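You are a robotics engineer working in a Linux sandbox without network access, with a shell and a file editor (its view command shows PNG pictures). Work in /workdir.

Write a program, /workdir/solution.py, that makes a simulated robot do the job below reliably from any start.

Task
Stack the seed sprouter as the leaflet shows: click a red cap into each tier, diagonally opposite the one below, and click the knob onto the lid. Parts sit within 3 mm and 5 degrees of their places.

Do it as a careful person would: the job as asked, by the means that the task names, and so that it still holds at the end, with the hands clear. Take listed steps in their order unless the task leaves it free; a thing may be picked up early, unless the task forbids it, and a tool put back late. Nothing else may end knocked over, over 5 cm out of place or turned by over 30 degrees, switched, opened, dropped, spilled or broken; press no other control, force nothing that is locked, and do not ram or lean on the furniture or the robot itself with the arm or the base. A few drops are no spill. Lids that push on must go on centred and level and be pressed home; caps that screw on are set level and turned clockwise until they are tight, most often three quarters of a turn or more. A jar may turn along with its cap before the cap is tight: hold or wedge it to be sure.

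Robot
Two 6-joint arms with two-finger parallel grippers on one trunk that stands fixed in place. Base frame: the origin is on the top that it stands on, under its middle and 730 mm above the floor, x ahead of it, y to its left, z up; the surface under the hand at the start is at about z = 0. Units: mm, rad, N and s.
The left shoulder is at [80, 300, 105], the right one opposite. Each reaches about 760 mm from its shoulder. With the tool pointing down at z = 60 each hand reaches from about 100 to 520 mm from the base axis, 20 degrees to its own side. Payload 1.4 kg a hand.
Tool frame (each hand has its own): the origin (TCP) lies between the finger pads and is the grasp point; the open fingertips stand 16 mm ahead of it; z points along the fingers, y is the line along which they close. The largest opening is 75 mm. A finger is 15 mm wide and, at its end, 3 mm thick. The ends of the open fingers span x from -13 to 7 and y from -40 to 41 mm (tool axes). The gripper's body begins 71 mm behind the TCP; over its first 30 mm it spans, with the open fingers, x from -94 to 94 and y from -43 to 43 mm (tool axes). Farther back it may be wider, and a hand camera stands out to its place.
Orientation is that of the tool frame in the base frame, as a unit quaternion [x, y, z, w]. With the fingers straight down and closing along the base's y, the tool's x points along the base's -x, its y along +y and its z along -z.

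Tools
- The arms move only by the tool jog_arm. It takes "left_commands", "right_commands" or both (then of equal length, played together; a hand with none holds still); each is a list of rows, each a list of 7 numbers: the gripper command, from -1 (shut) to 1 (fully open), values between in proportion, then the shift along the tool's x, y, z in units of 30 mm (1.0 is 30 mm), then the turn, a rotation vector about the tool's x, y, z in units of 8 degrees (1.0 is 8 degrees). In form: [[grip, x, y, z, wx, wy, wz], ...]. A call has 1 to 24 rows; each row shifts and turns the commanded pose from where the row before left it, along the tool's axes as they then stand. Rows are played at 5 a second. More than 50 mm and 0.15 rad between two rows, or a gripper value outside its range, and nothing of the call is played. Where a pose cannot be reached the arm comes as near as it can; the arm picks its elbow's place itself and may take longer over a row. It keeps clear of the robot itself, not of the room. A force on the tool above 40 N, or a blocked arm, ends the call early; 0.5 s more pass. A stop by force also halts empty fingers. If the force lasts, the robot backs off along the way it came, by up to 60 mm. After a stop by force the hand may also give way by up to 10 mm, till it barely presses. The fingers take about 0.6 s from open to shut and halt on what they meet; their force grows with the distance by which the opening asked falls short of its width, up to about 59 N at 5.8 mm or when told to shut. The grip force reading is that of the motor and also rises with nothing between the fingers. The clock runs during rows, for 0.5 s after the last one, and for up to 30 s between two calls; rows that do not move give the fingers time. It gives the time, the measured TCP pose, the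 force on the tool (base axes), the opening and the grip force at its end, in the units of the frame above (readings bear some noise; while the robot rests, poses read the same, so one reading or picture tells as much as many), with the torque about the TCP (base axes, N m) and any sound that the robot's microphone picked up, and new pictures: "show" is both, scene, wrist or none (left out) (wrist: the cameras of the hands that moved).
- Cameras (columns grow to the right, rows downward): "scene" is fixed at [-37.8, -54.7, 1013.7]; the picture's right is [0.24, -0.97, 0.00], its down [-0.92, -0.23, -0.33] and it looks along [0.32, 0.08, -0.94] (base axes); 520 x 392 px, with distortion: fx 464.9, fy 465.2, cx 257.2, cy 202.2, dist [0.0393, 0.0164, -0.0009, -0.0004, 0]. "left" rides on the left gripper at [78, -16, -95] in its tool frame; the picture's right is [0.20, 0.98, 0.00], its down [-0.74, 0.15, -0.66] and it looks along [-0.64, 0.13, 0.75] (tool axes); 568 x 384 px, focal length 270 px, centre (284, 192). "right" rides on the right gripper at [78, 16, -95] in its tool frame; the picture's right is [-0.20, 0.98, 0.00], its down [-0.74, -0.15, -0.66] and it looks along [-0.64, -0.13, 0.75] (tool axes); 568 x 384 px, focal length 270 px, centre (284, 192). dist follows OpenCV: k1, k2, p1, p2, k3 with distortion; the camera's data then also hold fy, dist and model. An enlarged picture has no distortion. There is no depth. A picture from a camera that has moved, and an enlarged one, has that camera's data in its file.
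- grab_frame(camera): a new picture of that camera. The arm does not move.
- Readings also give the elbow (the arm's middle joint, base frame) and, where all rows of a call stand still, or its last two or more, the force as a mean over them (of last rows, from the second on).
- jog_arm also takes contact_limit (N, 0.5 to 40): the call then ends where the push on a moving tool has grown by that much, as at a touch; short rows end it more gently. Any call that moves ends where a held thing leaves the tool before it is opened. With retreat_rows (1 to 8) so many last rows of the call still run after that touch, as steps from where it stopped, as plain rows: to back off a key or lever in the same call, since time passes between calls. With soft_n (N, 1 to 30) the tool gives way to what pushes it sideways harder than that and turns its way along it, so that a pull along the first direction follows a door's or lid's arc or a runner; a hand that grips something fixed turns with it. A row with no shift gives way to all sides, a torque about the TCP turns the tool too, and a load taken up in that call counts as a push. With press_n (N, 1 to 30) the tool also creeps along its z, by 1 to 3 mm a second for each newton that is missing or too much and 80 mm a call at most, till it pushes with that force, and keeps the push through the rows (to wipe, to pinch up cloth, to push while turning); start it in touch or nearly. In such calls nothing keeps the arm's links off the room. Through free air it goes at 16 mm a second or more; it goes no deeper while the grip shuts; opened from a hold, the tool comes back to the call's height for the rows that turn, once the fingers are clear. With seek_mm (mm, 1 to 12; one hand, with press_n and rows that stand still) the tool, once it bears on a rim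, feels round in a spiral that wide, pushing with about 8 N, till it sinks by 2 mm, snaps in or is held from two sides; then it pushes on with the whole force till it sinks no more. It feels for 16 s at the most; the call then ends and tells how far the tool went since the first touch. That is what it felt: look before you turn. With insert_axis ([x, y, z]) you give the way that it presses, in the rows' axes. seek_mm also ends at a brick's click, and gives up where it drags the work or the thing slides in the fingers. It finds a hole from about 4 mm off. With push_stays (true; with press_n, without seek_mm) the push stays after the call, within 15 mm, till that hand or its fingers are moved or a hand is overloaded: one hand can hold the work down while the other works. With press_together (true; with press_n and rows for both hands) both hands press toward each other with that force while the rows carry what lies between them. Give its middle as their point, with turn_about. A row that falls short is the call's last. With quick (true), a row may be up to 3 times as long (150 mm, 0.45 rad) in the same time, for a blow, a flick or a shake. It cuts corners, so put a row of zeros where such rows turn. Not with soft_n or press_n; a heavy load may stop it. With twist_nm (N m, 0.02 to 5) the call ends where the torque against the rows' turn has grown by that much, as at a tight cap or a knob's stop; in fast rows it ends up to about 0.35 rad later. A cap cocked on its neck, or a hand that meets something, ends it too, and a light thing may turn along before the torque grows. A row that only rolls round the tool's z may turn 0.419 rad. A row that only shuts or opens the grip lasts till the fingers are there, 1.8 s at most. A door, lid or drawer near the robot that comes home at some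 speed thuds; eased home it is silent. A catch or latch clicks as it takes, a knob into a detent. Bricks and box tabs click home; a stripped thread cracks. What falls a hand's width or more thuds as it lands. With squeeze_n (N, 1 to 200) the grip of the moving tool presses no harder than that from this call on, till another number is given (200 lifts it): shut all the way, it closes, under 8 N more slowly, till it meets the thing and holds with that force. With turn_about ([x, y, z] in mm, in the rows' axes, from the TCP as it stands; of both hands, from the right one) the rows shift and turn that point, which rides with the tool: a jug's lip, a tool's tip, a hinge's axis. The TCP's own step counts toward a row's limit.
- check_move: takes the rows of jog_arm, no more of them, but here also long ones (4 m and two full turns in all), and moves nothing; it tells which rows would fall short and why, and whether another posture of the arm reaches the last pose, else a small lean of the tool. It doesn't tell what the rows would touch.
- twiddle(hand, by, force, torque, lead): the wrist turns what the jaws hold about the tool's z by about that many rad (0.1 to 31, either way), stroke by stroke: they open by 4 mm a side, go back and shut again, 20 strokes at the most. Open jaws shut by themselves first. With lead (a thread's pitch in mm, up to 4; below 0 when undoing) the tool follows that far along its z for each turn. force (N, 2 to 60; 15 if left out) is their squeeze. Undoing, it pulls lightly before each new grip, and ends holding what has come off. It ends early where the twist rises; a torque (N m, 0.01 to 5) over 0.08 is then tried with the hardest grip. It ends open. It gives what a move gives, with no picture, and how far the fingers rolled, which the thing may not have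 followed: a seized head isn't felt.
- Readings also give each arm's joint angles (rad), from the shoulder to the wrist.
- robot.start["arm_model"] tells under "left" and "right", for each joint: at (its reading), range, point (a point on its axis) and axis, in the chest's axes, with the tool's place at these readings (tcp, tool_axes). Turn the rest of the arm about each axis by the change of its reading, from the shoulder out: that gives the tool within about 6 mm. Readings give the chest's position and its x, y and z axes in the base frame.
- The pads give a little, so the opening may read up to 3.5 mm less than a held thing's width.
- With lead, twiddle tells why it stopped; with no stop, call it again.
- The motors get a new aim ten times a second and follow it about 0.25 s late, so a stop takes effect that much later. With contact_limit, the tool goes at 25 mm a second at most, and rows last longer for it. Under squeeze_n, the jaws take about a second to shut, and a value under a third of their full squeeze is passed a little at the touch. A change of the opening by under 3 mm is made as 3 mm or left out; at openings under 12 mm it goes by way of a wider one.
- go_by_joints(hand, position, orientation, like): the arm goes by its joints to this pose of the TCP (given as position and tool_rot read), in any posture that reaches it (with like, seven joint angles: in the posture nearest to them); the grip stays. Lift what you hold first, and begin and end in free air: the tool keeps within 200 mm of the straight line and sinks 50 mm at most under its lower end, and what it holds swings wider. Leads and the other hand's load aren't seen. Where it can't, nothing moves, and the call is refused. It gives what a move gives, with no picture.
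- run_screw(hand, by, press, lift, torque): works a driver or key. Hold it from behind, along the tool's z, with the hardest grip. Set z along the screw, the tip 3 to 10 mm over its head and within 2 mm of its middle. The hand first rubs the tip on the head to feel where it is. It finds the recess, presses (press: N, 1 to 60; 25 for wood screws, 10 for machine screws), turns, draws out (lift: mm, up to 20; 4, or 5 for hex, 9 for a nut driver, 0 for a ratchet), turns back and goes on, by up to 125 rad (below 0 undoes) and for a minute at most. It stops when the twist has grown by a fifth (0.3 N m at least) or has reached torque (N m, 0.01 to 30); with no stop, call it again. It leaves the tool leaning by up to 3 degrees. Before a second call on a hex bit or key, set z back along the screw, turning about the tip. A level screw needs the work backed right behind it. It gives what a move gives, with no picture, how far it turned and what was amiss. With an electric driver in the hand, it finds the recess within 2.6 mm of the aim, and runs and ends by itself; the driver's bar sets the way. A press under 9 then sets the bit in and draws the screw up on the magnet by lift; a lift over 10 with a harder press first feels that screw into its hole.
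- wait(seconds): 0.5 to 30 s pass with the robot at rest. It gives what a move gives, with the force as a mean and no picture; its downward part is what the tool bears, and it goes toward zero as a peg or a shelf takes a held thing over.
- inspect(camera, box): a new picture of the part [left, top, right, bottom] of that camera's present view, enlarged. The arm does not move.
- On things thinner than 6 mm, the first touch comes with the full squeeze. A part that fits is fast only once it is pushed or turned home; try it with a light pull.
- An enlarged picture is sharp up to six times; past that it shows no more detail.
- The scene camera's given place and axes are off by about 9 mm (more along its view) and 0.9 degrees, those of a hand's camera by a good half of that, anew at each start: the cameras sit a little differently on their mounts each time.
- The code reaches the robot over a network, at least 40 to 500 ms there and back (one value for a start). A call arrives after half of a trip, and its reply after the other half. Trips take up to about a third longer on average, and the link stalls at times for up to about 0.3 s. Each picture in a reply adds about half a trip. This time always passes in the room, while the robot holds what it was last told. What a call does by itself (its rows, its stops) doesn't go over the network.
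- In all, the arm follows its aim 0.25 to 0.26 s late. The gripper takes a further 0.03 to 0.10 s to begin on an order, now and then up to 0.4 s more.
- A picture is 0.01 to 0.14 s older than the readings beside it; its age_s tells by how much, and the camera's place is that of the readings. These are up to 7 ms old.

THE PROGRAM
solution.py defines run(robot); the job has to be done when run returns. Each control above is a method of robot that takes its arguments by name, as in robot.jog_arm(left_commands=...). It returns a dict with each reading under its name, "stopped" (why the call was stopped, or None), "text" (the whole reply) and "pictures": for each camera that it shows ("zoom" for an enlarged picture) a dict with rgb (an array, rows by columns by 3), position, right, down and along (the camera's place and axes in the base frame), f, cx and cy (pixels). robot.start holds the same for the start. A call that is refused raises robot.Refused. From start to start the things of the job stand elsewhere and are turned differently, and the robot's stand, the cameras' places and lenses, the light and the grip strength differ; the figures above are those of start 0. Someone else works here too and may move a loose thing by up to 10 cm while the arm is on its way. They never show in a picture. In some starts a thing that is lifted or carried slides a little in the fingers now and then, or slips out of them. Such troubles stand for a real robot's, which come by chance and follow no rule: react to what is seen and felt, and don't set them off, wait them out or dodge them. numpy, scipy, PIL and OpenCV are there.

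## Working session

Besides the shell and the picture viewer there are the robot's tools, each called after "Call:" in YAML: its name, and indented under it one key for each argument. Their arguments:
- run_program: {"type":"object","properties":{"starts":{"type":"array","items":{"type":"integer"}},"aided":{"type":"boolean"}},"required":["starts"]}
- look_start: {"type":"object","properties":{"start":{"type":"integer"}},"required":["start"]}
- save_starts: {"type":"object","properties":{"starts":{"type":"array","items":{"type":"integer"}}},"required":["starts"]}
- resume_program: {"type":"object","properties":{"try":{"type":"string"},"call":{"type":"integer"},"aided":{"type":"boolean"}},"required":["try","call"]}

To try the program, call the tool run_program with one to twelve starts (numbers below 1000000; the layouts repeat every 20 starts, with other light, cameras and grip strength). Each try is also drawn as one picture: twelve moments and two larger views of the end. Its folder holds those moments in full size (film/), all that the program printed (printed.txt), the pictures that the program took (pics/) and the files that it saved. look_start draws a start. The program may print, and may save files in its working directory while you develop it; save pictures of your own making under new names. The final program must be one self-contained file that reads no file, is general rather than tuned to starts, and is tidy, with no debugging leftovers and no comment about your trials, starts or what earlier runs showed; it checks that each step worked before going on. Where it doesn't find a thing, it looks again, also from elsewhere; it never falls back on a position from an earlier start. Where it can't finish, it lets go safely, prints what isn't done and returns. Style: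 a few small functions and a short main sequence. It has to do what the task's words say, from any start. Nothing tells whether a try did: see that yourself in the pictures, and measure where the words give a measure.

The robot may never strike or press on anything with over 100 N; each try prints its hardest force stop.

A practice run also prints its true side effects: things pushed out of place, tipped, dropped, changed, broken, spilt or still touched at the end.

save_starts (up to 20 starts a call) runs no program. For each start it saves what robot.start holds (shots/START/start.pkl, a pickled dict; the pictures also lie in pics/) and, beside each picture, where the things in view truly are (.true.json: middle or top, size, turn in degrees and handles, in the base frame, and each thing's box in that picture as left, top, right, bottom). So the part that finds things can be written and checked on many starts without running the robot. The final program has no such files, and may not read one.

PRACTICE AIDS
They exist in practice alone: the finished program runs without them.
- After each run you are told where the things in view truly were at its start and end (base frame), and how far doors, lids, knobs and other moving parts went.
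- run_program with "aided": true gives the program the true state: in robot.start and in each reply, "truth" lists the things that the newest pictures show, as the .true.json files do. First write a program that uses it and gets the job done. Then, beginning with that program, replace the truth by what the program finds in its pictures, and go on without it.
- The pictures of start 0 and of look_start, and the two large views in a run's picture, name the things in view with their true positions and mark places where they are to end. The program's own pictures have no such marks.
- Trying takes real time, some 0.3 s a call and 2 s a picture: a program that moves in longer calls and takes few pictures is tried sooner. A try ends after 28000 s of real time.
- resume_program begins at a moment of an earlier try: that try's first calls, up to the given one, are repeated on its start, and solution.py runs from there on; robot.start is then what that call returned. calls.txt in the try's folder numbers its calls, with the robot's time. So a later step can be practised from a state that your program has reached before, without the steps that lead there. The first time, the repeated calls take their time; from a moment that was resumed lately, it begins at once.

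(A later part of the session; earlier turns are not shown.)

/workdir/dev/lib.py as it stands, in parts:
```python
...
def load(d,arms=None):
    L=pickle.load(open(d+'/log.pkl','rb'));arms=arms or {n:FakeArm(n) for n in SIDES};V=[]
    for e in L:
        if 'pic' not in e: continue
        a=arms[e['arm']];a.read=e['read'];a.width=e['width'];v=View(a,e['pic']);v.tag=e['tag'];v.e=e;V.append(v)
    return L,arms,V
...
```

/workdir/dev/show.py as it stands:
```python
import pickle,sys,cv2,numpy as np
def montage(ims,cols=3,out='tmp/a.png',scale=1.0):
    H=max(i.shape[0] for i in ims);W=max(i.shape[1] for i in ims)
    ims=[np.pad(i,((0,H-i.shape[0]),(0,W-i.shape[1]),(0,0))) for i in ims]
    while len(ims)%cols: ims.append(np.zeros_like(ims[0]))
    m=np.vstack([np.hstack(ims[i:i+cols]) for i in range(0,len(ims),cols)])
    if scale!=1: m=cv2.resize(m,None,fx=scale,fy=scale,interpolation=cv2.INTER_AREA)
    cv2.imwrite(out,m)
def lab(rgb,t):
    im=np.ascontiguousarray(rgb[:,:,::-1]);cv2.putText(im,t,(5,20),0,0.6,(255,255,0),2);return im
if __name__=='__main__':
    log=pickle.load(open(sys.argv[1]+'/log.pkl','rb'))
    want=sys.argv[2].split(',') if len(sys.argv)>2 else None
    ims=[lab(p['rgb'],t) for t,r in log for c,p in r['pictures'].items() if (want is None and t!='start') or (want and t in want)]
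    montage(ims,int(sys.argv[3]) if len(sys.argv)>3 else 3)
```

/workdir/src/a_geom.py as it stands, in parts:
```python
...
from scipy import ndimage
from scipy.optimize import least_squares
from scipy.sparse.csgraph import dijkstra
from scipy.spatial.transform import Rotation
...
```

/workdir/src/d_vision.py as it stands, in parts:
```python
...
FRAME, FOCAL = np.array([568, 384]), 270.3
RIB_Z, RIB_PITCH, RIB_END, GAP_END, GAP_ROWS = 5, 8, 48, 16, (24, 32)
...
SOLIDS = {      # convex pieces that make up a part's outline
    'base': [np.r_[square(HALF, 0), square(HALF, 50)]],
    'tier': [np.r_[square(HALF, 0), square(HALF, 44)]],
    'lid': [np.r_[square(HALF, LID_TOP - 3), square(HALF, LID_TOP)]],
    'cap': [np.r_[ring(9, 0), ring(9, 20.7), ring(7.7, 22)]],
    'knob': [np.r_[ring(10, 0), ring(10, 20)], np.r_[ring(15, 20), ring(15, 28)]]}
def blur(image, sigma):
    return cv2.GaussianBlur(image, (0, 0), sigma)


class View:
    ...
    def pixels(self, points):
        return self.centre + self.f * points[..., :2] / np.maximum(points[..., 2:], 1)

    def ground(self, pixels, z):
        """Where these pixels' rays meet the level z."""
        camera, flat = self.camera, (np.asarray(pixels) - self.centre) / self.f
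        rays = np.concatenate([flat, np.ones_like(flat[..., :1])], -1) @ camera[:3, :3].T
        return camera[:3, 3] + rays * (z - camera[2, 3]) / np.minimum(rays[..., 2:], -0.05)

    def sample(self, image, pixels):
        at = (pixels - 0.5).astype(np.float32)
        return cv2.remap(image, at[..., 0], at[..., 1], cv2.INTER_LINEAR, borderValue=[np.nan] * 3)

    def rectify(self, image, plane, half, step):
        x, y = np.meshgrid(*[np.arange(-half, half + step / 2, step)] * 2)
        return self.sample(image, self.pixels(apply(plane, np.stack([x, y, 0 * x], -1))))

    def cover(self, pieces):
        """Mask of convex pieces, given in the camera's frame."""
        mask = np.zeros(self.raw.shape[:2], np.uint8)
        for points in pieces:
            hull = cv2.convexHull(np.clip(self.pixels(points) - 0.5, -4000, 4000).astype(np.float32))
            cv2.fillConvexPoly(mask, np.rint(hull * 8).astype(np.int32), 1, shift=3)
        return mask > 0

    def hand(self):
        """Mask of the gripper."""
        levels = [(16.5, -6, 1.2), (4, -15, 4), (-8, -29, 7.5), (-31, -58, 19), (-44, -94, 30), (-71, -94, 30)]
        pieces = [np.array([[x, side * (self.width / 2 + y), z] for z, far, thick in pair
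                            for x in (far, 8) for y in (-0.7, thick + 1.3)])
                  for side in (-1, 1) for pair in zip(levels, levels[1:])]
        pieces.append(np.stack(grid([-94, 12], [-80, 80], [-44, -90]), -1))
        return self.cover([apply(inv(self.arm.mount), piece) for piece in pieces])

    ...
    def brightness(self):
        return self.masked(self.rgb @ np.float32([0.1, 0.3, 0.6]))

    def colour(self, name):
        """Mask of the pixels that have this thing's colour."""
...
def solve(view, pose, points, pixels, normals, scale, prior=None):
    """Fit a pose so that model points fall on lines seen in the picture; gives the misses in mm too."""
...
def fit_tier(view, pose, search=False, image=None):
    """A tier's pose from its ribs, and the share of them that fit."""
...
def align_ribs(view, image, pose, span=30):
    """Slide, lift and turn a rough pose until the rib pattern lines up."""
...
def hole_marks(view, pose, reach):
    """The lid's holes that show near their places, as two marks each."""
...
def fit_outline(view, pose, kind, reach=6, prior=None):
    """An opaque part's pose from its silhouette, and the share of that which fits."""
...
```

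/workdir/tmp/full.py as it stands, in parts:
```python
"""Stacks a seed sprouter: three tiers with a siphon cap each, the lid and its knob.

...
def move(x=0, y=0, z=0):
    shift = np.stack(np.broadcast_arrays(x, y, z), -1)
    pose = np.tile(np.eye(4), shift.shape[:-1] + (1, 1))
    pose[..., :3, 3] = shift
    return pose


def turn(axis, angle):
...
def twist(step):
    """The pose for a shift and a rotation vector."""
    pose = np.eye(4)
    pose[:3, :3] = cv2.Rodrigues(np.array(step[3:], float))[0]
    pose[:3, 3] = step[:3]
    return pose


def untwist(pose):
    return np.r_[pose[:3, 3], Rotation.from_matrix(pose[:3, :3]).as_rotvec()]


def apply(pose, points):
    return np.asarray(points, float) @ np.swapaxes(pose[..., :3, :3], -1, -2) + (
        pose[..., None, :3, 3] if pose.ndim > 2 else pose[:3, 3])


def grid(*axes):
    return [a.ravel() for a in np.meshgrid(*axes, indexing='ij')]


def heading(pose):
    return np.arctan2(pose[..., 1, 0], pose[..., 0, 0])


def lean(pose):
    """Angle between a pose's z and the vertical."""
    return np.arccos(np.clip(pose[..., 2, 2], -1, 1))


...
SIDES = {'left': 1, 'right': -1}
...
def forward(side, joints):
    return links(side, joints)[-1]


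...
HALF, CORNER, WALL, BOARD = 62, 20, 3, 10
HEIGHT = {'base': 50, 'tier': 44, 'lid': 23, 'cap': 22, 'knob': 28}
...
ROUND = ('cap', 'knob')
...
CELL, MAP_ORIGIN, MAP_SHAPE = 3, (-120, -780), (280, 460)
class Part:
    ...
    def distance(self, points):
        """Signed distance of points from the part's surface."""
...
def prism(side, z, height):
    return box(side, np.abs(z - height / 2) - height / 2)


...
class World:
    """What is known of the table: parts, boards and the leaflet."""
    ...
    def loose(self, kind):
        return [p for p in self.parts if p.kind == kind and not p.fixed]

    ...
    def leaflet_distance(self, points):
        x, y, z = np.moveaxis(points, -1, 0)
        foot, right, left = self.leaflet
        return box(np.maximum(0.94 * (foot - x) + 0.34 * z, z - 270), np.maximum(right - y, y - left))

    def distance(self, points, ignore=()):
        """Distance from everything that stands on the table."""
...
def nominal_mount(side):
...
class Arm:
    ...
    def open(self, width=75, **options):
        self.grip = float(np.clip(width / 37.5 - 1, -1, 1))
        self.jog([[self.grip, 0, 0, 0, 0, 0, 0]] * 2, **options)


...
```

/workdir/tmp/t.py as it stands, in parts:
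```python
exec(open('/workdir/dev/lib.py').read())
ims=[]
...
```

View /workdir/tmp/a.png

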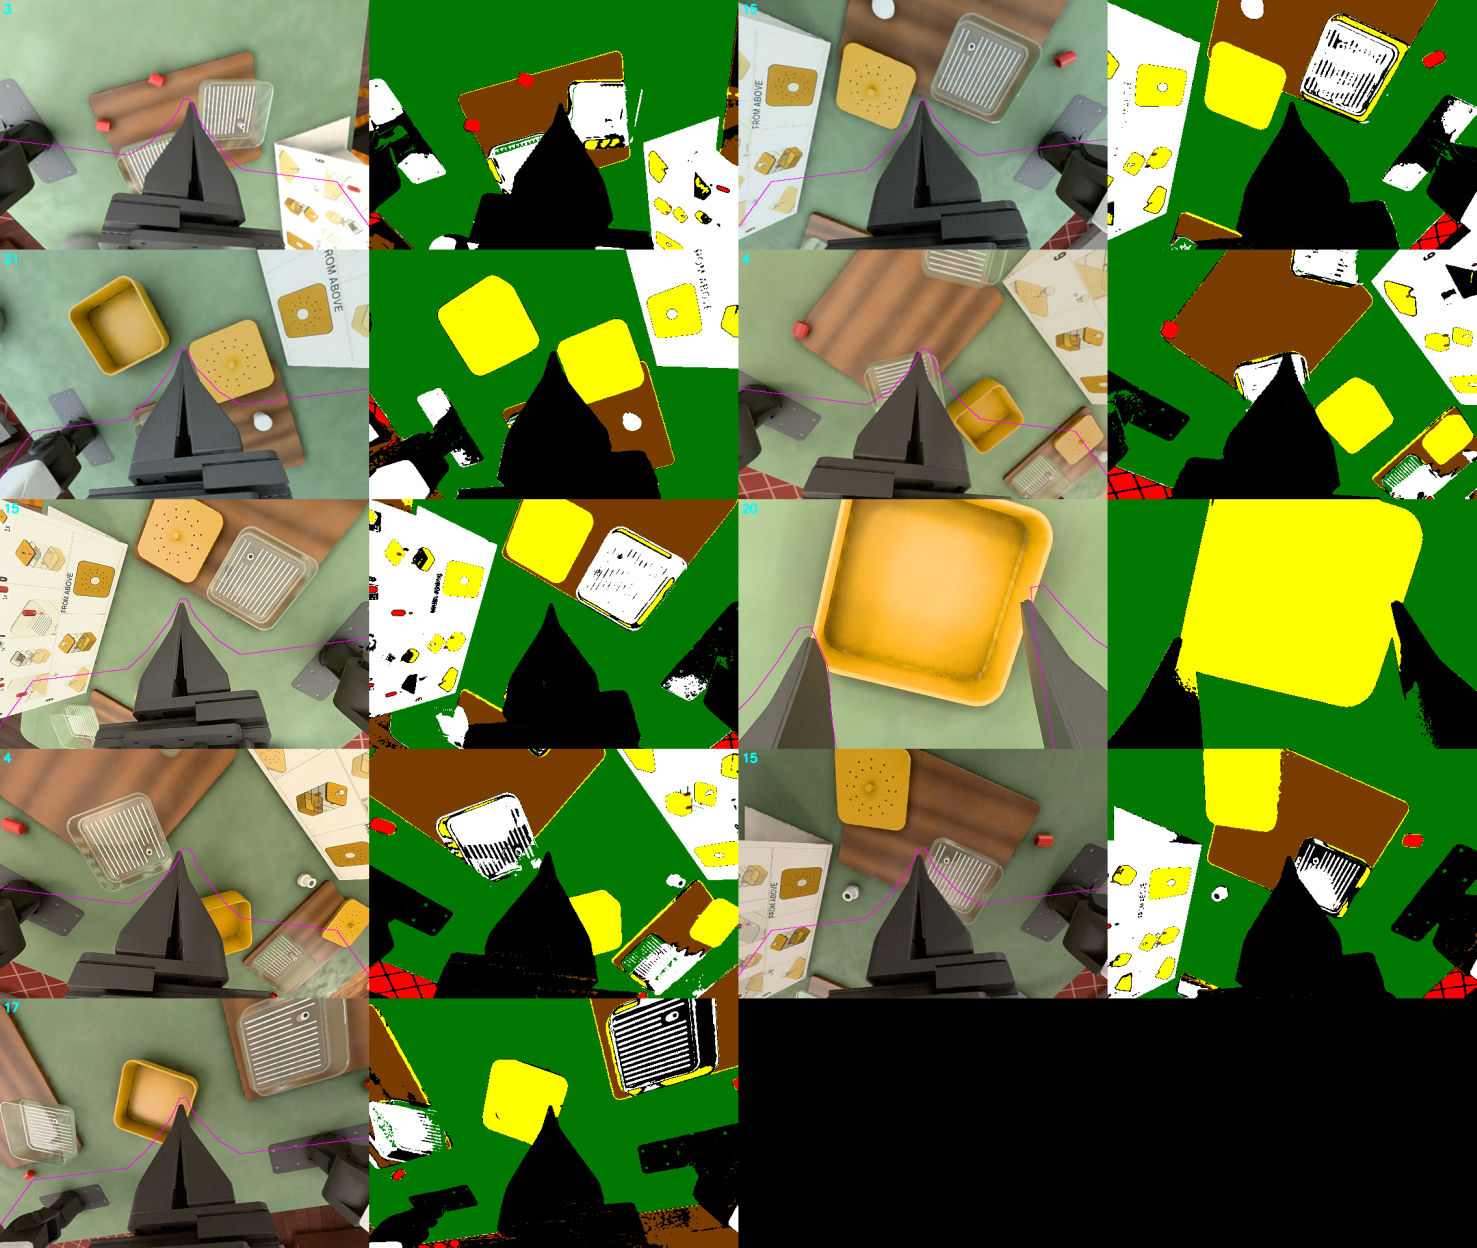

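```bash
cd /workdir; python3 - <<'E'
s=open('src/d_vision.py').read()
s=s.replace("levels = [(16.5, -6, 1.2), (4, -15, 4), (-8, -29, 7.5), (-31, -58, 19), (-44, -94, 30), (-71, -94, 30)]","levels = [(16.5, -6, 1.5), (4, -15, 3.5), (-8, -29, 6.5), (-31, -58, 17), (-44, -94, 25), (-71, -94, 25)]")
s=s.replace("for y in (-0.7, thick + 1.3)])","for y in (-0.7, thick + 1)])")
s=s.replace("pieces.append(np.stack(grid([-94, 12], [-80, 80], [-44, -90]), -1))","pieces.append(np.stack(grid([-94, 9], [-52, 52], [-56, -80]), -1))")
open('src/d_vision.py','w').write(s)
E
cat > src/e_survey.py <<'E'

# ---------------------------------------------------------------- finding things

def blobs(view, name, smallest, largest, z):
    """Patches of a colour whose size in mm fits: their places at level z, and their masks."""
    mask = cv2.morphologyEx((view.colour(name) & ~view.hand()).astype(np.uint8), cv2.MORPH_OPEN, np.ones((3, 3)))
    count, labels, stats, centres = cv2.connectedComponentsWithStats(mask)
    places = view.ground(centres + 0.5, z)
    depth = apply(inv(view.camera), places)[:, 2]
    slant = (view.camera[2, 3] - z) / np.maximum(depth, 1)
    size = np.sqrt(stats[:, cv2.CC_STAT_AREA] * np.minimum(1 / slant, 1)) * depth / view.f
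    extent = stats[:, 2:4].min(1) * depth / view.f
    return [(places[i], labels == i) for i in range(1, count)
            if smallest < size[i] < largest and extent[i] < 1.6 * largest and on_table(places[i])]


def on_table(place):
    return 50 < place[0] < 640 and abs(place[1]) < 740


def standing(view, pose):
    """Whether a fitted pose is one of a big part that rests on the table or a board."""
    pose = view.camera @ pose
    return on_table(pose[:3, 3]) and -35 < pose[2, 3] < 45 and lean(pose) < radians(20)


def find_tiers(view):
    """Poses of the tiers in a picture, from the stripes that their ribs make."""
    image, half, step = view.brightness(), 360, 1.5
    plane = move(*view.ground(np.array([FRAME[0] / 2, FRAME[1] / 3]), BOARD + RIB_Z))
    flat = view.rectify(image, inv(view.camera) @ plane, half, step)
    down, right = np.gradient(np.nan_to_num(blur(flat, 0.8) - blur(flat, 2)))
    slope = (right + 1j * down) ** 2 / (right ** 2 + down ** 2 + 2)
    stripes = blur(slope.real, 16) + 1j * blur(slope.imag, 16)
    strength, found = np.abs(stripes), []
    for row, column in np.argwhere((strength > 0.2) & (strength == ndimage.maximum_filter(strength, 61))):
        guess = plane @ move(column * step - half, row * step - half, -RIB_Z) @ turn('z', (np.angle(stripes[row, column]) + pi) / 2)
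        if on_table(guess[:3, 3]):
            pose, share = fit_tier(view, align_ribs(view, image, inv(view.camera) @ guess), True, image)
            if share > 0.55 and standing(view, pose):
                found.append(('tier', pose, share))
    return found


def find_yellow(view):
    """Poses of the base and the lid in a picture."""
    found = []
    for place, mask in blobs(view, 'base', 85, 185, 25):
        rows, columns = np.nonzero(mask)
        (x, y), _, angle = cv2.minAreaRect(view.ground(np.c_[columns, rows] + 0.5, 28)[:, :2].astype(np.float32))
        guess = inv(view.camera) @ move(x, y) @ turn('z', radians(angle))
        kind, (pose, share) = 'lid', fit_outline(view, guess @ move(z=BOARD), 'lid', 14)
        if len(hole_marks(view, pose, 4)[0]) < 20:
            kind, (pose, share) = 'base', fit_outline(view, guess, 'base', 14)
        if share > 0.65 and standing(view, pose):
            found.append((kind, pose, share))
    return found


def fingertips(view):
    """Rays to the tips of the open fingers, which are dull and dark."""
    rgb = blur(view.rgb, 1)
    value, chroma = rgb.max(-1), np.ptp(rgb, axis=-1)
    level = np.median(value[view.hand()]) + 35
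    labels = cv2.connectedComponents(cv2.morphologyEx(
        ((value < level) & (chroma < 25)).astype(np.uint8), cv2.MORPH_OPEN, np.ones((3, 3))))[1]
    rays = []
    for half in np.split(np.arange(FRAME[0]), 2):
        low = np.bincount(labels[-40:, half].ravel(), minlength=2)[1:].argmax() + 1
        rows, columns = np.nonzero(labels[:, half] == low) if (labels[:, half] == low).any() else ([0], [0])
        top = np.less(rows, np.min(rows) + 5)
        rays.append((np.array([half[columns][top].mean() + 0.5, np.min(rows)]) - view.centre) / view.f)
    return np.array(rays)


# ---------------------------------------------------------------- calibration

TIP_WIDTH = 60
TIPS = np.array([[6.5, -TIP_WIDTH / 2 - 1, 15.5], [6.5, TIP_WIDTH / 2 + 1, 15.5]])


def like(pose, other, kind):
    """The symmetric twin of a pose that is nearest to another pose."""
    period = {'tier': pi, 'base': pi / 2, 'lid': pi / 2}[kind]
    return pose @ turn('z', period * np.round(heading(inv(pose) @ other) / period))


def calibrate(arms, sights, flat):
    """Fit joint offsets, camera mounts and the parts' poses to (view, pose, part) sightings.

    Parts in flat are known to rest level on the table or a board."""
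    parts = list(dict.fromkeys(part for _, _, part in sights))
    starts = np.array([part.pose for part in parts])
    which = [parts.index(part) for _, _, part in sights]
    owner = np.array([arms.index(view.arm) for view, _, _ in sights])
    reads = np.array([view.read for view, _, _ in sights])
    seen = np.array([like(pose, inv(view.camera) @ part.pose, part.kind) for view, pose, part in sights])
    doubt = np.array([(0.3 + (pose[2, 3] / 300) ** 2 * FOCAL / view.f) for view, pose, _ in sights])[:, None]
    level = np.array([[part in flat] for part in parts])
    floors = np.where((starts[:, 2, 3] > BOARD / 2) & [part.kind != 'base' for part in parts], BOARD, 0)
    spread = np.r_[radians([1.5] * 5 + [3]), [6] * 3, radians([0.5] * 3)]

    def misses(x):
        steps = x[24:].reshape(-1, 6) * np.repeat([1, 0.01], 3)
        poses = starts @ np.array([twist(step) for step in steps])
        found, cameras = [x[:24]], np.zeros_like(seen)
        for i, arm in enumerate(arms):
            errors = x[12 * i:12 * i + 12] * spread
            arm.offset, arm.mount = errors[:6], nominal_mount(arm.side) @ twist(errors[6:])
            cameras[owner == i] = forward(arm.side, reads[owner == i] + arm.offset) @ arm.mount
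            tips = apply(inv(arm.mount), TIPS)
            found.append((tips[:, :2] - arm.tips * tips[:, 2:]).ravel() / 0.15)
        for part, pose in zip(parts, poses):
            part.pose = pose
        error = inv(poses[which]) @ cameras @ seen
        found.append((np.c_[error[:, :3, 3], 130 * error[:, [2, 0, 1], [1, 2, 0]]] / doubt).ravel())
        found.append((np.c_[poses[:, 2, 3] - floors, 130 * poses[:, :2, 2]] * level / 0.2).ravel())
        return np.concatenate(found)

    x = np.concatenate([np.r_[arm.offset, untwist(inv(nominal_mount(arm.side)) @ arm.mount)] / spread for arm in arms])
    misses(least_squares(misses, np.r_[x, np.zeros(6 * len(parts))], loss='soft_l1', f_scale=1.5, max_nfev=40).x)


# ---------------------------------------------------------------- mapping

def map_points():
    x, y = np.meshgrid(*[np.arange(n) * CELL + o for n, o in zip(MAP_SHAPE, MAP_ORIGIN)], indexing='ij')
    return np.stack([x, y, 0 * x], -1).astype(float)


def map_floor(world, views):
    """Let the pictures vote on which spots are table, board or leaflet."""
    points = map_points()
    for view in views:
        camera = view.camera
        hidden = view.hand() | view.cover([apply(inv(camera) @ part.pose, piece * [1.05, 1.05, 1])
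                                           for part in world.parts for piece in SOLIDS[part.kind]])
        weight = (200 / norm(points - camera[:3, 3], axis=-1)) ** 4
        for i, (name, z) in enumerate((('table', 0), ('board', BOARD), ('knob', 0))):
            mask = (view.colour(name) & ~hidden).astype(np.float32)
            world.votes[..., i] += weight * np.nan_to_num(view.sample(mask, view.pixels(apply(inv(camera), points + [0, 0, z]))))
    table, board, _ = np.moveaxis(blur(world.votes, 0.7), -1, 0)
    world.heights = BOARD * (board > 0.7 * table)


def find_leaflet(world):
    """Foot line and ends of the leaflet: the wide white patch that hides the far table."""
    table, board, paper = np.moveaxis(world.votes, -1, 0)
    x, y, _ = np.moveaxis(map_points(), -1, 0)
    white = cv2.morphologyEx(((paper > 3 * (table + board)) & (x > 300)).astype(np.uint8), cv2.MORPH_OPEN, np.ones((5, 5)))
    _, labels, stats, _ = cv2.connectedComponentsWithStats(white)
    if len(stats) > 1 and stats[1:, cv2.CC_STAT_HEIGHT].max() * CELL > 300:
        sheet = labels == 1 + stats[1:, cv2.CC_STAT_HEIGHT].argmax()
        foot = x[sheet].min()
        front = y[sheet & (x < foot + 25)]
        world.leaflet = (foot - 3, front.min() - 3, front.max() + 3)


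def hides(world, view, place, parts=()):
    """Whether the leaflet or one of these parts is on the line of sight to a place."""
    line = np.linspace(place, view.camera[:3, 3], 60)
    return world.leaflet_distance(line).min() < 4 or any(
        prism(np.abs(apply(inv(p.pose), line)[:, :2]).max(1) - HALF, apply(inv(p.pose), line)[:, 2], HEIGHT[p.kind]).min() < 2
        for p in parts)


def find_small(world, views, kind):
    """Places of caps or of the knob on which the pictures agree, the surest first."""
    big = [p for p in world.parts if p.kind not in ROUND]
    sizes, z = ((11, 28) if kind == 'cap' else (20, 40)), BOARD + 7
    seen = [(place, view) for view in views for place, _ in blobs(view, kind, *sizes, z)
            if not hides(world, view, place, big if kind == 'knob' else ()) and world.distance(place, world.parts) > 0]
    found = []
    while seen:
        places = np.array([place for place, _ in seen])
        weights = np.array([(300 / norm(place - view.camera[:3, 3])) ** 4 for place, view in seen])
        near = norm(places[:, None] - places, axis=-1) < 17
        group = near[(near @ weights).argmax()]
        found.append((group.sum(), np.average(places[group], 0, weights[group])))
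        seen = [s for s, taken in zip(seen, group) if not taken]
    return sorted(found, key=lambda f: -f[0])


def gather(world, views):
    """Sightings of the big parts in these pictures; new parts join the world."""
    sights = []
    for view in views:
        for kind, pose, _ in find_tiers(view) + find_yellow(view):
            placed = view.camera @ pose
            same = [p for p in world.parts if p.kind == kind and norm(p.pose[:2, 3] - placed[:2, 3]) < 70]
            if not same:
                world.parts.append(Part(kind, placed))
            sights.append((view, pose, (same or world.parts[-1:])[0]))
    return sights

E
cat > dev/t_survey.py <<'E'
exec(open('/workdir/dev/lib.py').read())
import time
NAMES={'sprouter base':'base','sprouting tier':'tier','sprouter lid':'lid','siphon cap':'cap','sprouter knob':'knob'}
for d in (sys.argv[1:] or sorted(glob.glob('runs/011_*'))):
    t0=time.time();L,arms,V=load(d);th={(t['name'],tuple(t['centre'])):t for t in L[5]['truth']+L[15]['truth'] }.values()
    for a in arms.values():
        c=np.median([np.median(v.raw[v.hand()],0) for v in V if v.arm is a and v.f<300],0);a.balance=(c.mean()/c).astype(np.float32)
        a.tips=fingertips([v for v in V if v.arm is a and v.tag=='fing'][0])
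    V=[v for v in V if v.f<300];w=World();A=list(arms.values())
    S=gather(w,V);t1=time.time()
    calibrate(A,S,w.loose('base'))
    calibrate(A,S,[p for p in w.parts if lean(p.pose)<radians(3)]);t2=time.time()
    map_floor(w,V);find_leaflet(w)
    print(d,'t %.1f %.1f %.1f'%(t1-t0,t2-t1,time.time()-t2),'leaflet',w.leaflet,[(t['centre'][0]-96,t['centre'][1]-210,t['centre'][1]+210) for t in th if t['name']=='leaflet'])
    for a in A: print('  ',np.degrees(a.offset),untwist(inv(nominal_mount(a.side))@a.mount)*np.repeat([1,57.3],3))
    def err(k,m):
        c=[t for t in th if NAMES.get(t['name'])==k]
        t=min(c,key=lambda t:norm(m-t['centre']));return m-t['centre'],t
    o=[]
    for p in w.parts:
        e,t=err(p.kind,p.middle);per=360 if p.kind=='tier' else 90
        o.append(f"{p.kind} n{sum(s[2] is p for s in S)} {e.round(0)} y{(np.degrees(heading(p.pose))-t['yaw']+per/2)%per-per/2:.0f} t{np.degrees(lean(p.pose)):.0f}/{t['tilt']}")
    print('  ',' | '.join(o))
    print('  ',' | '.join(f"{k} n{n} {err(k,m)[0][:2].round(0)}" for k in ROUND for n,m in find_small(w,V,k)))
    im=(255*w.votes/(w.votes.sum(-1,keepdims=True)+1e-4))[::-1,::-1][...,[2,0,1]].astype(np.uint8);cv2.imwrite(f'tmp/map{d[-2:]}.png',im)
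E
OMP_NUM_THREADS=1 python3 dev/t_survey.py 2>&1 | tail -70
```

```text
runs/011_start40 t 5.1 0.2 0.6 leaflet (405, -430, 230) [(514.0, -310.0, 110.0)]
   [ 0.  0.  0.  0. -0.  0.] [-0.  0. -0.  0.  0. -0.]
   [ 0. -0.  0.  0. -0. -0.] [ 0.  0. -0.  0. -0.  0.]
   tier n5 [  7. -11.   0.] y-3 t2/0 | base n1 [ 137. -175.  -24.] y-8 t14/0 | tier n4 [  8. -24.   1.] y-3 t2/0 | base n5 [-11. -25.   7.] y-4 t2/0 | tier n4 [ 18. -11.   6.] y-3 t7/0 | lid n3 [18.  1. 23.] y-3 t8/7 | tier n1 [-10.  58. -12.] y177 t7/0
   cap n4 [16. -5.] | cap n3 [ 1. 20.] | cap n2 [16. -9.] | cap n1 [ 13. -27.] | cap n1 [21. -8.] | cap n1 [ 1. 13.] | cap n1 [ -1. -44.] | cap n1 [23. 17.] | cap n1 [-15.  23.] | cap n1 [19. 48.] | cap n1 [-10.  33.] | cap n1 [ -1. 137.] | cap n1 [-29. -15.] | knob n1 [-57. 905.] | knob n1 [-374.  -10.] | knob n1 [-325.  731.] | knob n1 [-329.  157.] | knob n1 [-325.  708.] | knob n1 [-323.  127.] | knob n1 [-322.  764.] | knob n1 [-380.  466.] | knob n1 [125. 882.] | knob n1 [-321.  179.] | knob n1 [-375.  204.] | knob n1 [-260.  572.]
runs/011_start41 t 5.9 0.1 0.5 leaflet (405, -430, 230) [(514.0, -310.0, 110.0)]
   [ 0.  0.  0.  0.  0. -0.] [ 0.  0. -0.  0.  0. -0.]
   [ 0. -0. -0. -0.  0. -0.] [-0. -0. -0.  0. -0.  0.]
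   tier n3 [-8. -0. -6.] y-0 t2/0 | tier n5 [-7.  8. -3.] y-1 t2/0 | base n3 [-9.  7. -4.] y-0 t3/0 | tier n5 [ -3.  -5. -18.] y-2 t3/0 | lid n2 [-12.  -5. -27.] y-2 t4/0
   cap n7 [-4. -1.] | cap n3 [ 8. -6.] | cap n2 [-4. 13.] | cap n2 [-11.  -0.] | cap n2 [ -5. -97.] | cap n1 [12. 28.] | cap n1 [ 19. -64.] | knob n1 [-198.  974.] | knob n1 [ -7. 986.] | knob n1 [-4.  3.] | knob n1 [  73. 1080.] | knob n1 [-140.  998.]
runs/011_start42 t 5.1 0.1 0.5 leaflet (405, -430, 230) [(514.0, -210.0, 210.0)]
   [ 0.  0.  0.  0. -0.  0.] [-0. -0. -0.  0.  0. -0.]
   [ 0.  0.  0. -0. -0.  0.] [ 0.  0.  0.  0. -0.  0.]
   tier n5 [ -5.  -6. -17.] y-5 t3/0 | tier n6 [ -5.   6. -12.] y-4 t3/0 | tier n6 [-26.   5. -28.] y-5 t3/0 | base n4 [ -7.  -0. -18.] y-6 t2/0 | lid n1 [-2. -9. -2.] y-0 t1/0
   cap n6 [ 2. -2.] | cap n6 [-6. -5.] | cap n5 [ 5. 14.] | cap n2 [-22.   9.] | cap n1 [24. -1.] | cap n1 [ 7. 14.] | cap n1 [ 212. -312.] | cap n1 [ 134. -328.] | cap n1 [ 387. -204.] | cap n1 [ 288. -352.] | cap n1 [ 352. -298.] | cap n1 [ 260. -310.] | cap n1 [ 352. -356.] | cap n1 [ 11. -19.] | cap n1 [-20.  68.] | cap n1 [ 433. -339.] | cap n1 [ 375. -357.] | knob n2 [-1. -4.] | knob n1 [10. 13.] | knob n1 [-14. 100.] | knob n1 [-142.  -32.]
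runs/011_start43 t 5.0 0.1 0.5 leaflet (405, -430, 230) [(512.0, -416.0, 4.0)]
   [-0.  0.  0.  0. -0.  0.] [ 0.  0. -0.  0.  0. -0.]
   [-0. -0. -0. -0.  0.  0.] [ 0.  0. -0.  0. -0.  0.]
   tier n5 [-4.  5.  6.] y-2 t2/0 | tier n5 [ 4.  1. 10.] y-1 t2/0 | tier n2 [-1.  0. -6.] y3 t3/0 | base n3 [ 1. -5. -5.] y3 t3/0 | lid n1 [11. 16. -4.] y2 t1/0
   cap n6 [8. 6.] | cap n5 [-2. -1.] | cap n2 [-4.  9.] | cap n1 [-12. -15.] | cap n1 [ -7. -34.] | cap n1 [-0. 29.] | cap n1 [-26.   8.] | knob n3 [8. 9.] | knob n2 [-111.  992.] | knob n1 [-29. 988.] | knob n1 [  55. 1050.]
runs/011_start44 t 5.3 0.1 0.5 leaflet (405, -430, 230) [(464.0, -360.0, 60.0)]
   [ 0. -0. -0. -0. -0.  0.] [ 0. -0. -0.  0.  0. -0.]
   [-0.  0.  0.  0.  0. -0.] [-0. -0. -0.  0. -0.  0.]
   tier n6 [4. 1. 5.] y2 t2/0 | tier n4 [-1. -6.  5.] y2 t2/0 | base n5 [ 6. -6. 12.] y1 t2/0 | tier n2 [  1. -14.   0.] y0 t7/6 | lid n2 [8. 2. 0.] y0 t2/0
   cap n8 [-1. -4.] | cap n5 [ 0. -3.] | cap n2 [ 7. -3.] | cap n1 [-9. 40.] | cap n1 [-18.  44.] | knob n3 [  1. -17.] | knob n1 [ -69. 1061.] | knob n1 [ -65. 1083.] | knob n1 [ -79. 1035.] | knob n1 [-174. 1093.] | knob n1 [  27. 1271.] | knob n1 [ 179. 1250.] | knob n1 [ 241. 1143.] | knob n1 [ 239. 1178.] | knob n1 [ 237. 1015.]
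runs/011_start47 t 5.1 0.1 0.5 leaflet (405, -430, 230) [(454.0, -412.0, 8.0)]
   [ 0. -0. -0. -0. -0. -0.] [-0.  0. -0.  0.  0. -0.]
   [-0. -0. -0. -0.  0. -0.] [-0. -0. -0.  0. -0.  0.]
   tier n6 [ 8. -5. 11.] y1 t3/0 | base n4 [  8. -12.  20.] y1 t2/0 | tier n3 [ 5. -9.  6.] y1 t2/0 | tier n2 [ 3.  7. -8.] y-2 t8/8 | lid n1 [  2. -11.  -3.] y-1 t0/0
   cap n6 [ 3. -8.] | cap n6 [  2. -10.] | cap n2 [-2.  9.] | cap n2 [ 8. 20.] | knob n3 [ 1. -2.] | knob n1 [ 162. 1132.] | knob n1 [-173.  942.]
runs/011_start51 t 5.9 0.1 0.5 leaflet (np.float64(405.0), np.float64(-405.0), np.float64(0.0)) [(414.0, -410.0, 10.0)]
   [ 0.  0.  0.  0.  0. -0.] [-0.  0. -0.  0.  0. -0.]
   [-0.  0.  0. -0. -0.  0.] [-0.  0. -0.  0. -0.  0.]
   tier n6 [ -7. -10. -10.] y-1 t2/0 | base n5 [-15.  -9.  -9.] y-1 t2/0 | tier n3 [-5. -6.  1.] y-1 t2/0 | tier n4 [ 7.  7. -1.] y1 t2/0 | lid n2 [ 2.  8. -7.] y1 t3/0
   cap n8 [-4. -3.] | cap n6 [-7. -4.] | cap n2 [6. 8.] | knob n3 [4. 9.] | knob n2 [  52. 1029.] | knob n1 [  81. 1161.] | knob n1 [ 212. 1146.] | knob n1 [-117.  985.] | knob n1 [  46. 1163.]
runs/011_start54 t 5.1 0.1 0.6 leaflet (405, -430, 230) [(514.0, -210.0, 210.0)]
   [ 0.  0.  0.  0.  0. -0.] [ 0.  0. -0.  0.  0. -0.]
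   [ 0. -0.  0.  0.  0. -0.] [ 0.  0. -0.  0. -0.  0.]
   tier n4 [-6.  1. -6.] y-0 t1/0 | tier n7 [-4.  4. -3.] y-0 t1/0 | tier n7 [-2. -7.  0.] y-0 t1/0 | base n2 [ 0.  4. -1.] y-1 t2/0 | lid n3 [11. -6.  6.] y-1 t2/0
   cap n7 [-193.  -34.] | cap n5 [11. -4.] | cap n4 [1. 4.] | cap n2 [ 9. 21.] | cap n1 [  2. -26.] | cap n1 [-188.    9.] | cap n1 [22. 62.] | knob n1 [-160.  -60.] | knob n1 [-297.  733.] | knob n1 [-81. 804.] | knob n1 [-151.  840.]
runs/011_start55 t 5.5 0.1 0.5 leaflet (405, -430, 230) [(514.0, -210.0, 210.0)]
   [-0. -0.  0.  0.  0.  0.] [ 0.  0. -0.  0.  0. -0.]
   [ 0. -0. -0. -0.  0. -0.] [ 0.  0. -0.  0. -0.  0.]
   tier n4 [-8. 18.  7.] y4 t2/8 | tier n6 [ 7. -2. -2.] y1 t2/0 | base n5 [12. -3.  6.] y1 t3/0 | tier n7 [12. -7. 17.] y0 t3/0 | lid n3 [ 13. -22.  -3.] y-4 t7/6
   cap n7 [4. 6.] | cap n4 [ 1. 12.] | cap n4 [10.  2.] | cap n1 [20. 31.] | cap n1 [ 376. -163.] | cap n1 [-6. 42.] | cap n1 [ 401. -195.] | cap n1 [ 366. -252.] | cap n1 [ 363. -287.] | cap n1 [ 403. -306.] | cap n1 [ 341. -229.] | cap n1 [42. 25.] | cap n1 [ 10. -36.] | cap n1 [57.  1.] | knob n2 [ 1. -3.] | knob n1 [21. 24.] | knob n1 [ 224. -230.]
runs/011_start56 t 5.6 0.1 0.6 leaflet (405, -430, 230) [(514.0, -210.0, 210.0)]
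   [ 0. -0. -0. -0.  0. -0.] [ 0.  0. -0.  0.  0. -0.]
   [-0.  0.  0.  0.  0.  0.] [-0.  0.  0.  0. -0.  0.]
   tier n7 [ 6. -8. -4.] y1 t3/0 | tier n4 [ 4. -3. -4.] y1 t2/0 | tier n7 [-1. -3.  0.] y1 t3/0 | base n4 [-7. -4. -6.] y2 t4/0 | lid n3 [-4.  8. -5.] y4 t3/0
   cap n5 [-4. -4.] | cap n4 [ 2. -6.] | cap n4 [ 5. -5.] | cap n2 [ 367. -180.] | cap n2 [-45. -34.] | cap n1 [ -6. -25.] | cap n1 [-12.  13.] | cap n1 [ 277. -259.] | cap n1 [ 411. -180.] | cap n1 [ 442. -165.] | knob n2 [7. 0.] | knob n1 [ -22. 1196.] | knob n1 [ 167. 1190.] | knob n1 [ 183. 1238.] | knob n1 [ 61. 814.] | knob n1 [-45.  99.] | knob n1 [ 39. 869.] | knob n1 [ 44. 952.] | knob n1 [ 15. -44.]
```

```bash
cd /workdir; python3 - <<'E'
s=open('src/e_survey.py').read()
s=s.replace("""    misses(least_squares(misses, np.r_[x, np.zeros(6 * len(parts))], loss='soft_l1', f_scale=1.5, max_nfev=40).x)
""","""    x = np.r_[x, np.zeros(6 * len(parts))]
    for scale in (100, 10, 4, 2, 2, 2):
        miss = misses(x)
        slope = np.array([misses(x + step) - miss for step in 1e-4 * np.eye(len(x))]) / 1e-4
        weighted = slope / np.where(np.arange(len(miss)) < 24, 1, 1 + (miss / scale) ** 2)
        x -= np.linalg.solve(weighted @ slope.T, weighted @ miss)
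    misses(x)
""")
open('src/e_survey.py','w').write(s)
s=open('src/a_geom.py').read().replace("from scipy.optimize import least_squares\n","");open('src/a_geom.py','w').write(s)
s=open('dev/t_survey.py').read()
s=s.replace("for n,m in find_small(w,V,k)))","for n,m in find_small(w,V,k)[:4 if k=='cap' else 2]))").replace("    for a in A: print('  ',np.degrees","    if len(sys.argv)>1:\n      for a in A: print('  ',np.degrees").replace("w.leaflet,","np.array(w.leaflet),")
open('dev/t_survey.py','w').write(s)
E
OMP_NUM_THREADS=1 python3 dev/t_survey.py 2>&1 | tail -70; python3 -c "
import sys,glob,cv2;sys.path+=['dev']
from show import *
montage([cv2.imread(f) for f in sorted(glob.glob('tmp/map*.png'))],3)"
```

```text
runs/011_start40 t 4.9 0.4 0.5 leaflet [ 405 -430  230] [(514.0, -310.0, 110.0)]
   tier n5 [-12. -10.  -0.] y-0 t0/0 | base n1 [ 137. -157.   -0.] y-6 t0/0 | tier n4 [-12.  -8.   0.] y-0 t0/0 | base n5 [-16.  -6.   0.] y-2 t0/0 | tier n4 [-22.  -7.   0.] y-2 t0/0 | lid n3 [-21. -11.  -0.] y-2 t7/7 | tier n1 [-21.  20.  -0.] y178 t0/0
   cap n9 [-12.  -6.] | cap n6 [-12.  -7.] | cap n6 [-23.  -5.] | cap n1 [ 220. -294.] | knob n1 [-73. 887.] | knob n1 [ 77. 869.]
runs/011_start41 t 5.9 0.3 0.5 leaflet [ 405 -430  230] [(514.0, -310.0, 110.0)]
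   tier n3 [ 4.  8. -0.] y1 t0/0 | tier n5 [ 4.  4. -0.] y0 t0/0 | base n3 [ 8.  3. -0.] y1 t0/0 | tier n5 [18.  1.  0.] y2 t0/0 | lid n2 [17.  6. -0.] y2 t0/0
   cap n9 [2. 4.] | cap n7 [0. 7.] | cap n3 [23.  1.] | knob n1 [-192.  985.] | knob n1 [-20. 992.]
runs/011_start42 t 5.0 0.3 0.6 leaflet [ 405 -430  230] [(514.0, -210.0, 210.0)]
   tier n5 [ 3. -1. -0.] y0 t0/0 | tier n6 [ 3. -2. -0.] y0 t0/0 | tier n6 [ 4. -1. -0.] y-0 t0/0 | base n4 [ 3. -3.  0.] y-0 t0/0 | lid n1 [ 2. -3. -0.] y0 t0/0
   cap n9 [ 4. -2.] | cap n7 [ 5. -3.] | cap n6 [ 2. -1.] | cap n1 [ 221. -312.] | knob n3 [ 4. -0.]
runs/011_start43 t 5.1 0.3 0.5 leaflet [ 405 -430  230] [(512.0, -416.0, 4.0)]
   tier n5 [-3.  3. -0.] y1 t0/0 | tier n5 [-1.  0.  0.] y2 t0/0 | tier n2 [11.  4. -0.] y2 t0/0 | base n3 [6. 6. 0.] y2 t0/0 | lid n1 [13. 10. -0.] y1 t0/0
   cap n9 [-1. -3.] | cap n6 [-1.  6.] | cap n2 [8. 2.] | knob n3 [14.  2.] | knob n2 [-118.  977.]
runs/011_start44 t 5.4 0.4 0.6 leaflet [ 405 -430  230] [(464.0, -360.0, 60.0)]
   tier n6 [-5. -3. -0.] y-1 t0/0 | tier n4 [-4. -1.  0.] y-1 t0/0 | base n5 [-9. -2.  0.] y-1 t0/0 | tier n2 [-15.  -2.  -0.] y-1 t5/6 | lid n2 [-14.  -4.  -1.] y-1 t0/0
   cap n9 [-5.  1.] | cap n7 [-3. -2.] | cap n2 [-15.  -4.] | knob n3 [-17.  -5.] | knob n1 [ -70. 1063.]
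runs/011_start47 t 5.5 0.3 0.5 leaflet [ 405 -430  230] [(454.0, -412.0, 8.0)]
   tier n6 [-7.  4. -0.] y0 t0/0 | base n4 [-3.  3.  0.] y1 t0/0 | tier n3 [-5.  2.  0.] y1 t0/0 | tier n2 [ 5. -2.  2.] y0 t7/8 | lid n1 [ 3.  4. -1.] y1 t0/0
   cap n8 [-7.  1.] | cap n6 [-5.  3.] | cap n2 [ 3. -0.] | knob n3 [ 6. -2.] | knob n1 [ 149. 1121.]
runs/011_start51 t 5.9 0.4 0.5 leaflet [ 411. -408.    0.] [(414.0, -410.0, 10.0)]
   tier n6 [-2.  3. -0.] y-0 t0/0 | base n5 [-4.  2. -0.] y-0 t0/0 | tier n3 [-3.  3.  0.] y-0 t0/0 | tier n4 [7. 5. 0.] y-0 t0/0 | lid n2 [ 5.  7. -0.] y0 t0/0
   cap n8 [-2.  5.] | cap n5 [-1.  4.] | cap n2 [9. 2.] | cap n1 [ -9. -16.] | knob n2 [10.  2.] | knob n1 [  53. 1044.]
runs/011_start54 t 5.2 0.4 0.5 leaflet [ 405 -430  230] [(514.0, -210.0, 210.0)]
   tier n4 [  1. -20. -10.] y-3 t0/0 | tier n7 [ -3. -10.  -0.] y-3 t0/0 | tier n7 [-28. -16.  -0.] y-3 t0/0 | base n2 [  2. -32.   0.] y-3 t0/0 | lid n3 [-31. -28.  -0.] y-3 t0/0
   cap n9 [-186.  -42.] | cap n5 [-24.  10.] | cap n4 [  7. -13.] | knob n1 [-277.  730.] | knob n1 [-66. 785.]
runs/011_start55 t 5.6 0.4 0.6 leaflet [ 405 -430  230] [(514.0, -210.0, 210.0)]
   tier n4 [-9. 10. -3.] y2 t9/8 | tier n6 [-6.  2. -0.] y2 t0/0 | base n5 [1. 5. 0.] y1 t0/0 | tier n7 [ 6.  2. -0.] y1 t0/0 | lid n3 [ 6.  8. -3.] y2 t7/6
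   cap n7 [-10.   2.] | cap n6 [ 9. -3.] | cap n5 [-12.   5.] | cap n2 [ 425. -274.] | knob n3 [11.  4.] | knob n1 [ 278. -252.]
runs/011_start56 t 5.6 0.4 0.6 leaflet [ 405 -430  230] [(514.0, -210.0, 210.0)]
   tier n7 [-1.  3. -0.] y0 t0/0 | tier n4 [-2.  4. -0.] y-0 t0/0 | tier n7 [ 1.  2. -0.] y0 t0/0 | base n4 [1. 3. 0.] y1 t0/0 | lid n3 [ 1.  2. -1.] y-0 t0/0
   cap n6 [ 1. -0.] | cap n5 [-1.  4.] | cap n5 [-2.  3.] | cap n3 [ 378. -196.] | knob n2 [2. 0.] | knob n1 [ -24. 1210.]
```

View /workdir/tmp/a.png

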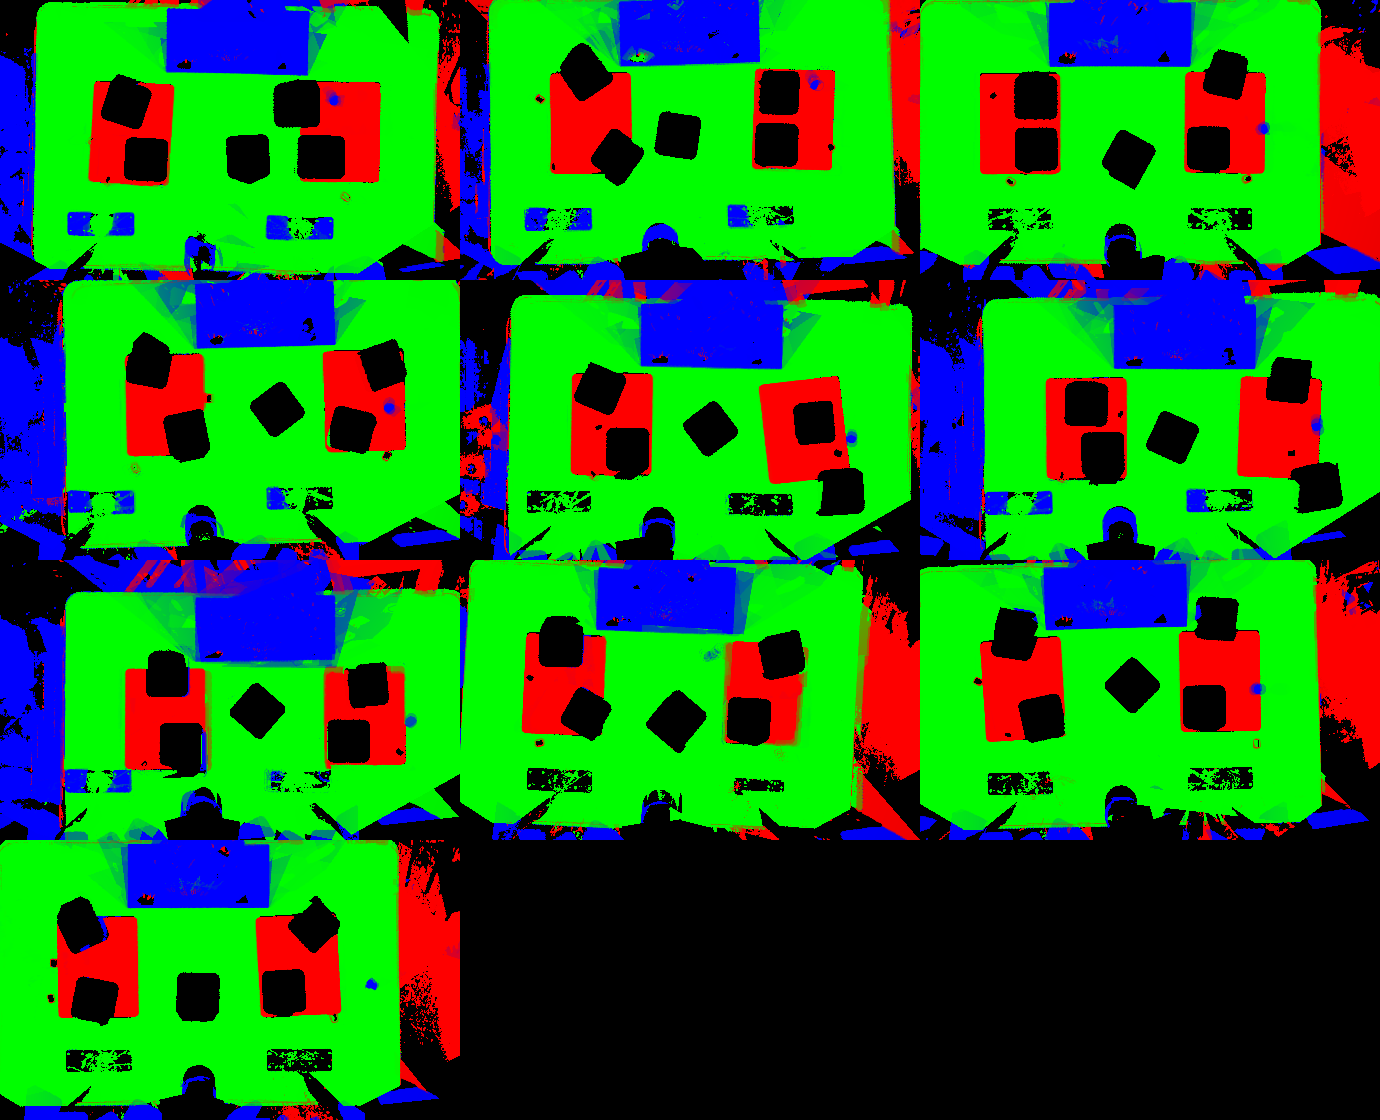

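```bash
cd /workdir; cat > tmp/t.py <<'E'
exec(open('/workdir/dev/lib.py').read())
for n in SIDES:
    D=[]
    for d in sorted(glob.glob('runs/011_*')):
        for e in pickle.load(open(d+'/log.pkl','rb')):
            if e['arm']!=n: continue
            p=e['pic'];C=move(*p['position']);C[:3,:3]=np.c_[p['right'],p['down'],p['along']]
            D.append(inv(forward(SIDES[n],e['read']))@C)
    D=np.array(D);np.set_printoptions(precision=4);print(n,np.median(D,0)[:3].T,D.std(0)[:3].T)
L,arms,V=load('runs/011_start54');ims=[]
for d in ('runs/011_start54','runs/011_start40','runs/011_start44'):
  L,arms,V=load(d)
  for v in V:
    if v.tag=='fing':
        im=lab(v.raw,d)
        for r in fingertips(v): cv2.circle(im,tuple((r*v.f+v.centre).astype(int)),3,(255,0,255))
        ims.append(im)
montage(ims,3,scale=0.7)
E
python3 tmp/t.py
```

```text
left [[  0.2031   0.9792   0.0001]
 [ -0.7384   0.1533  -0.6567]
 [ -0.6431   0.1333   0.7542]
 [ 77.5221 -16.0247 -94.2659]] [[0.0009 0.0002 0.001 ]
 [0.0006 0.001  0.0007]
 [0.0007 0.0009 0.0006]
 [1.16   0.4205 1.2697]]
right [[ -0.2029   0.9792  -0.0001]
 [ -0.7384  -0.1531  -0.6569]
 [ -0.6432  -0.1333   0.754 ]
 [ 77.7265  16.3353 -94.5067]] [[0.001  0.0002 0.0009]
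 [0.0007 0.001  0.0008]
 [0.0007 0.001  0.0007]
 [1.3247 1.3322 0.6139]]
```

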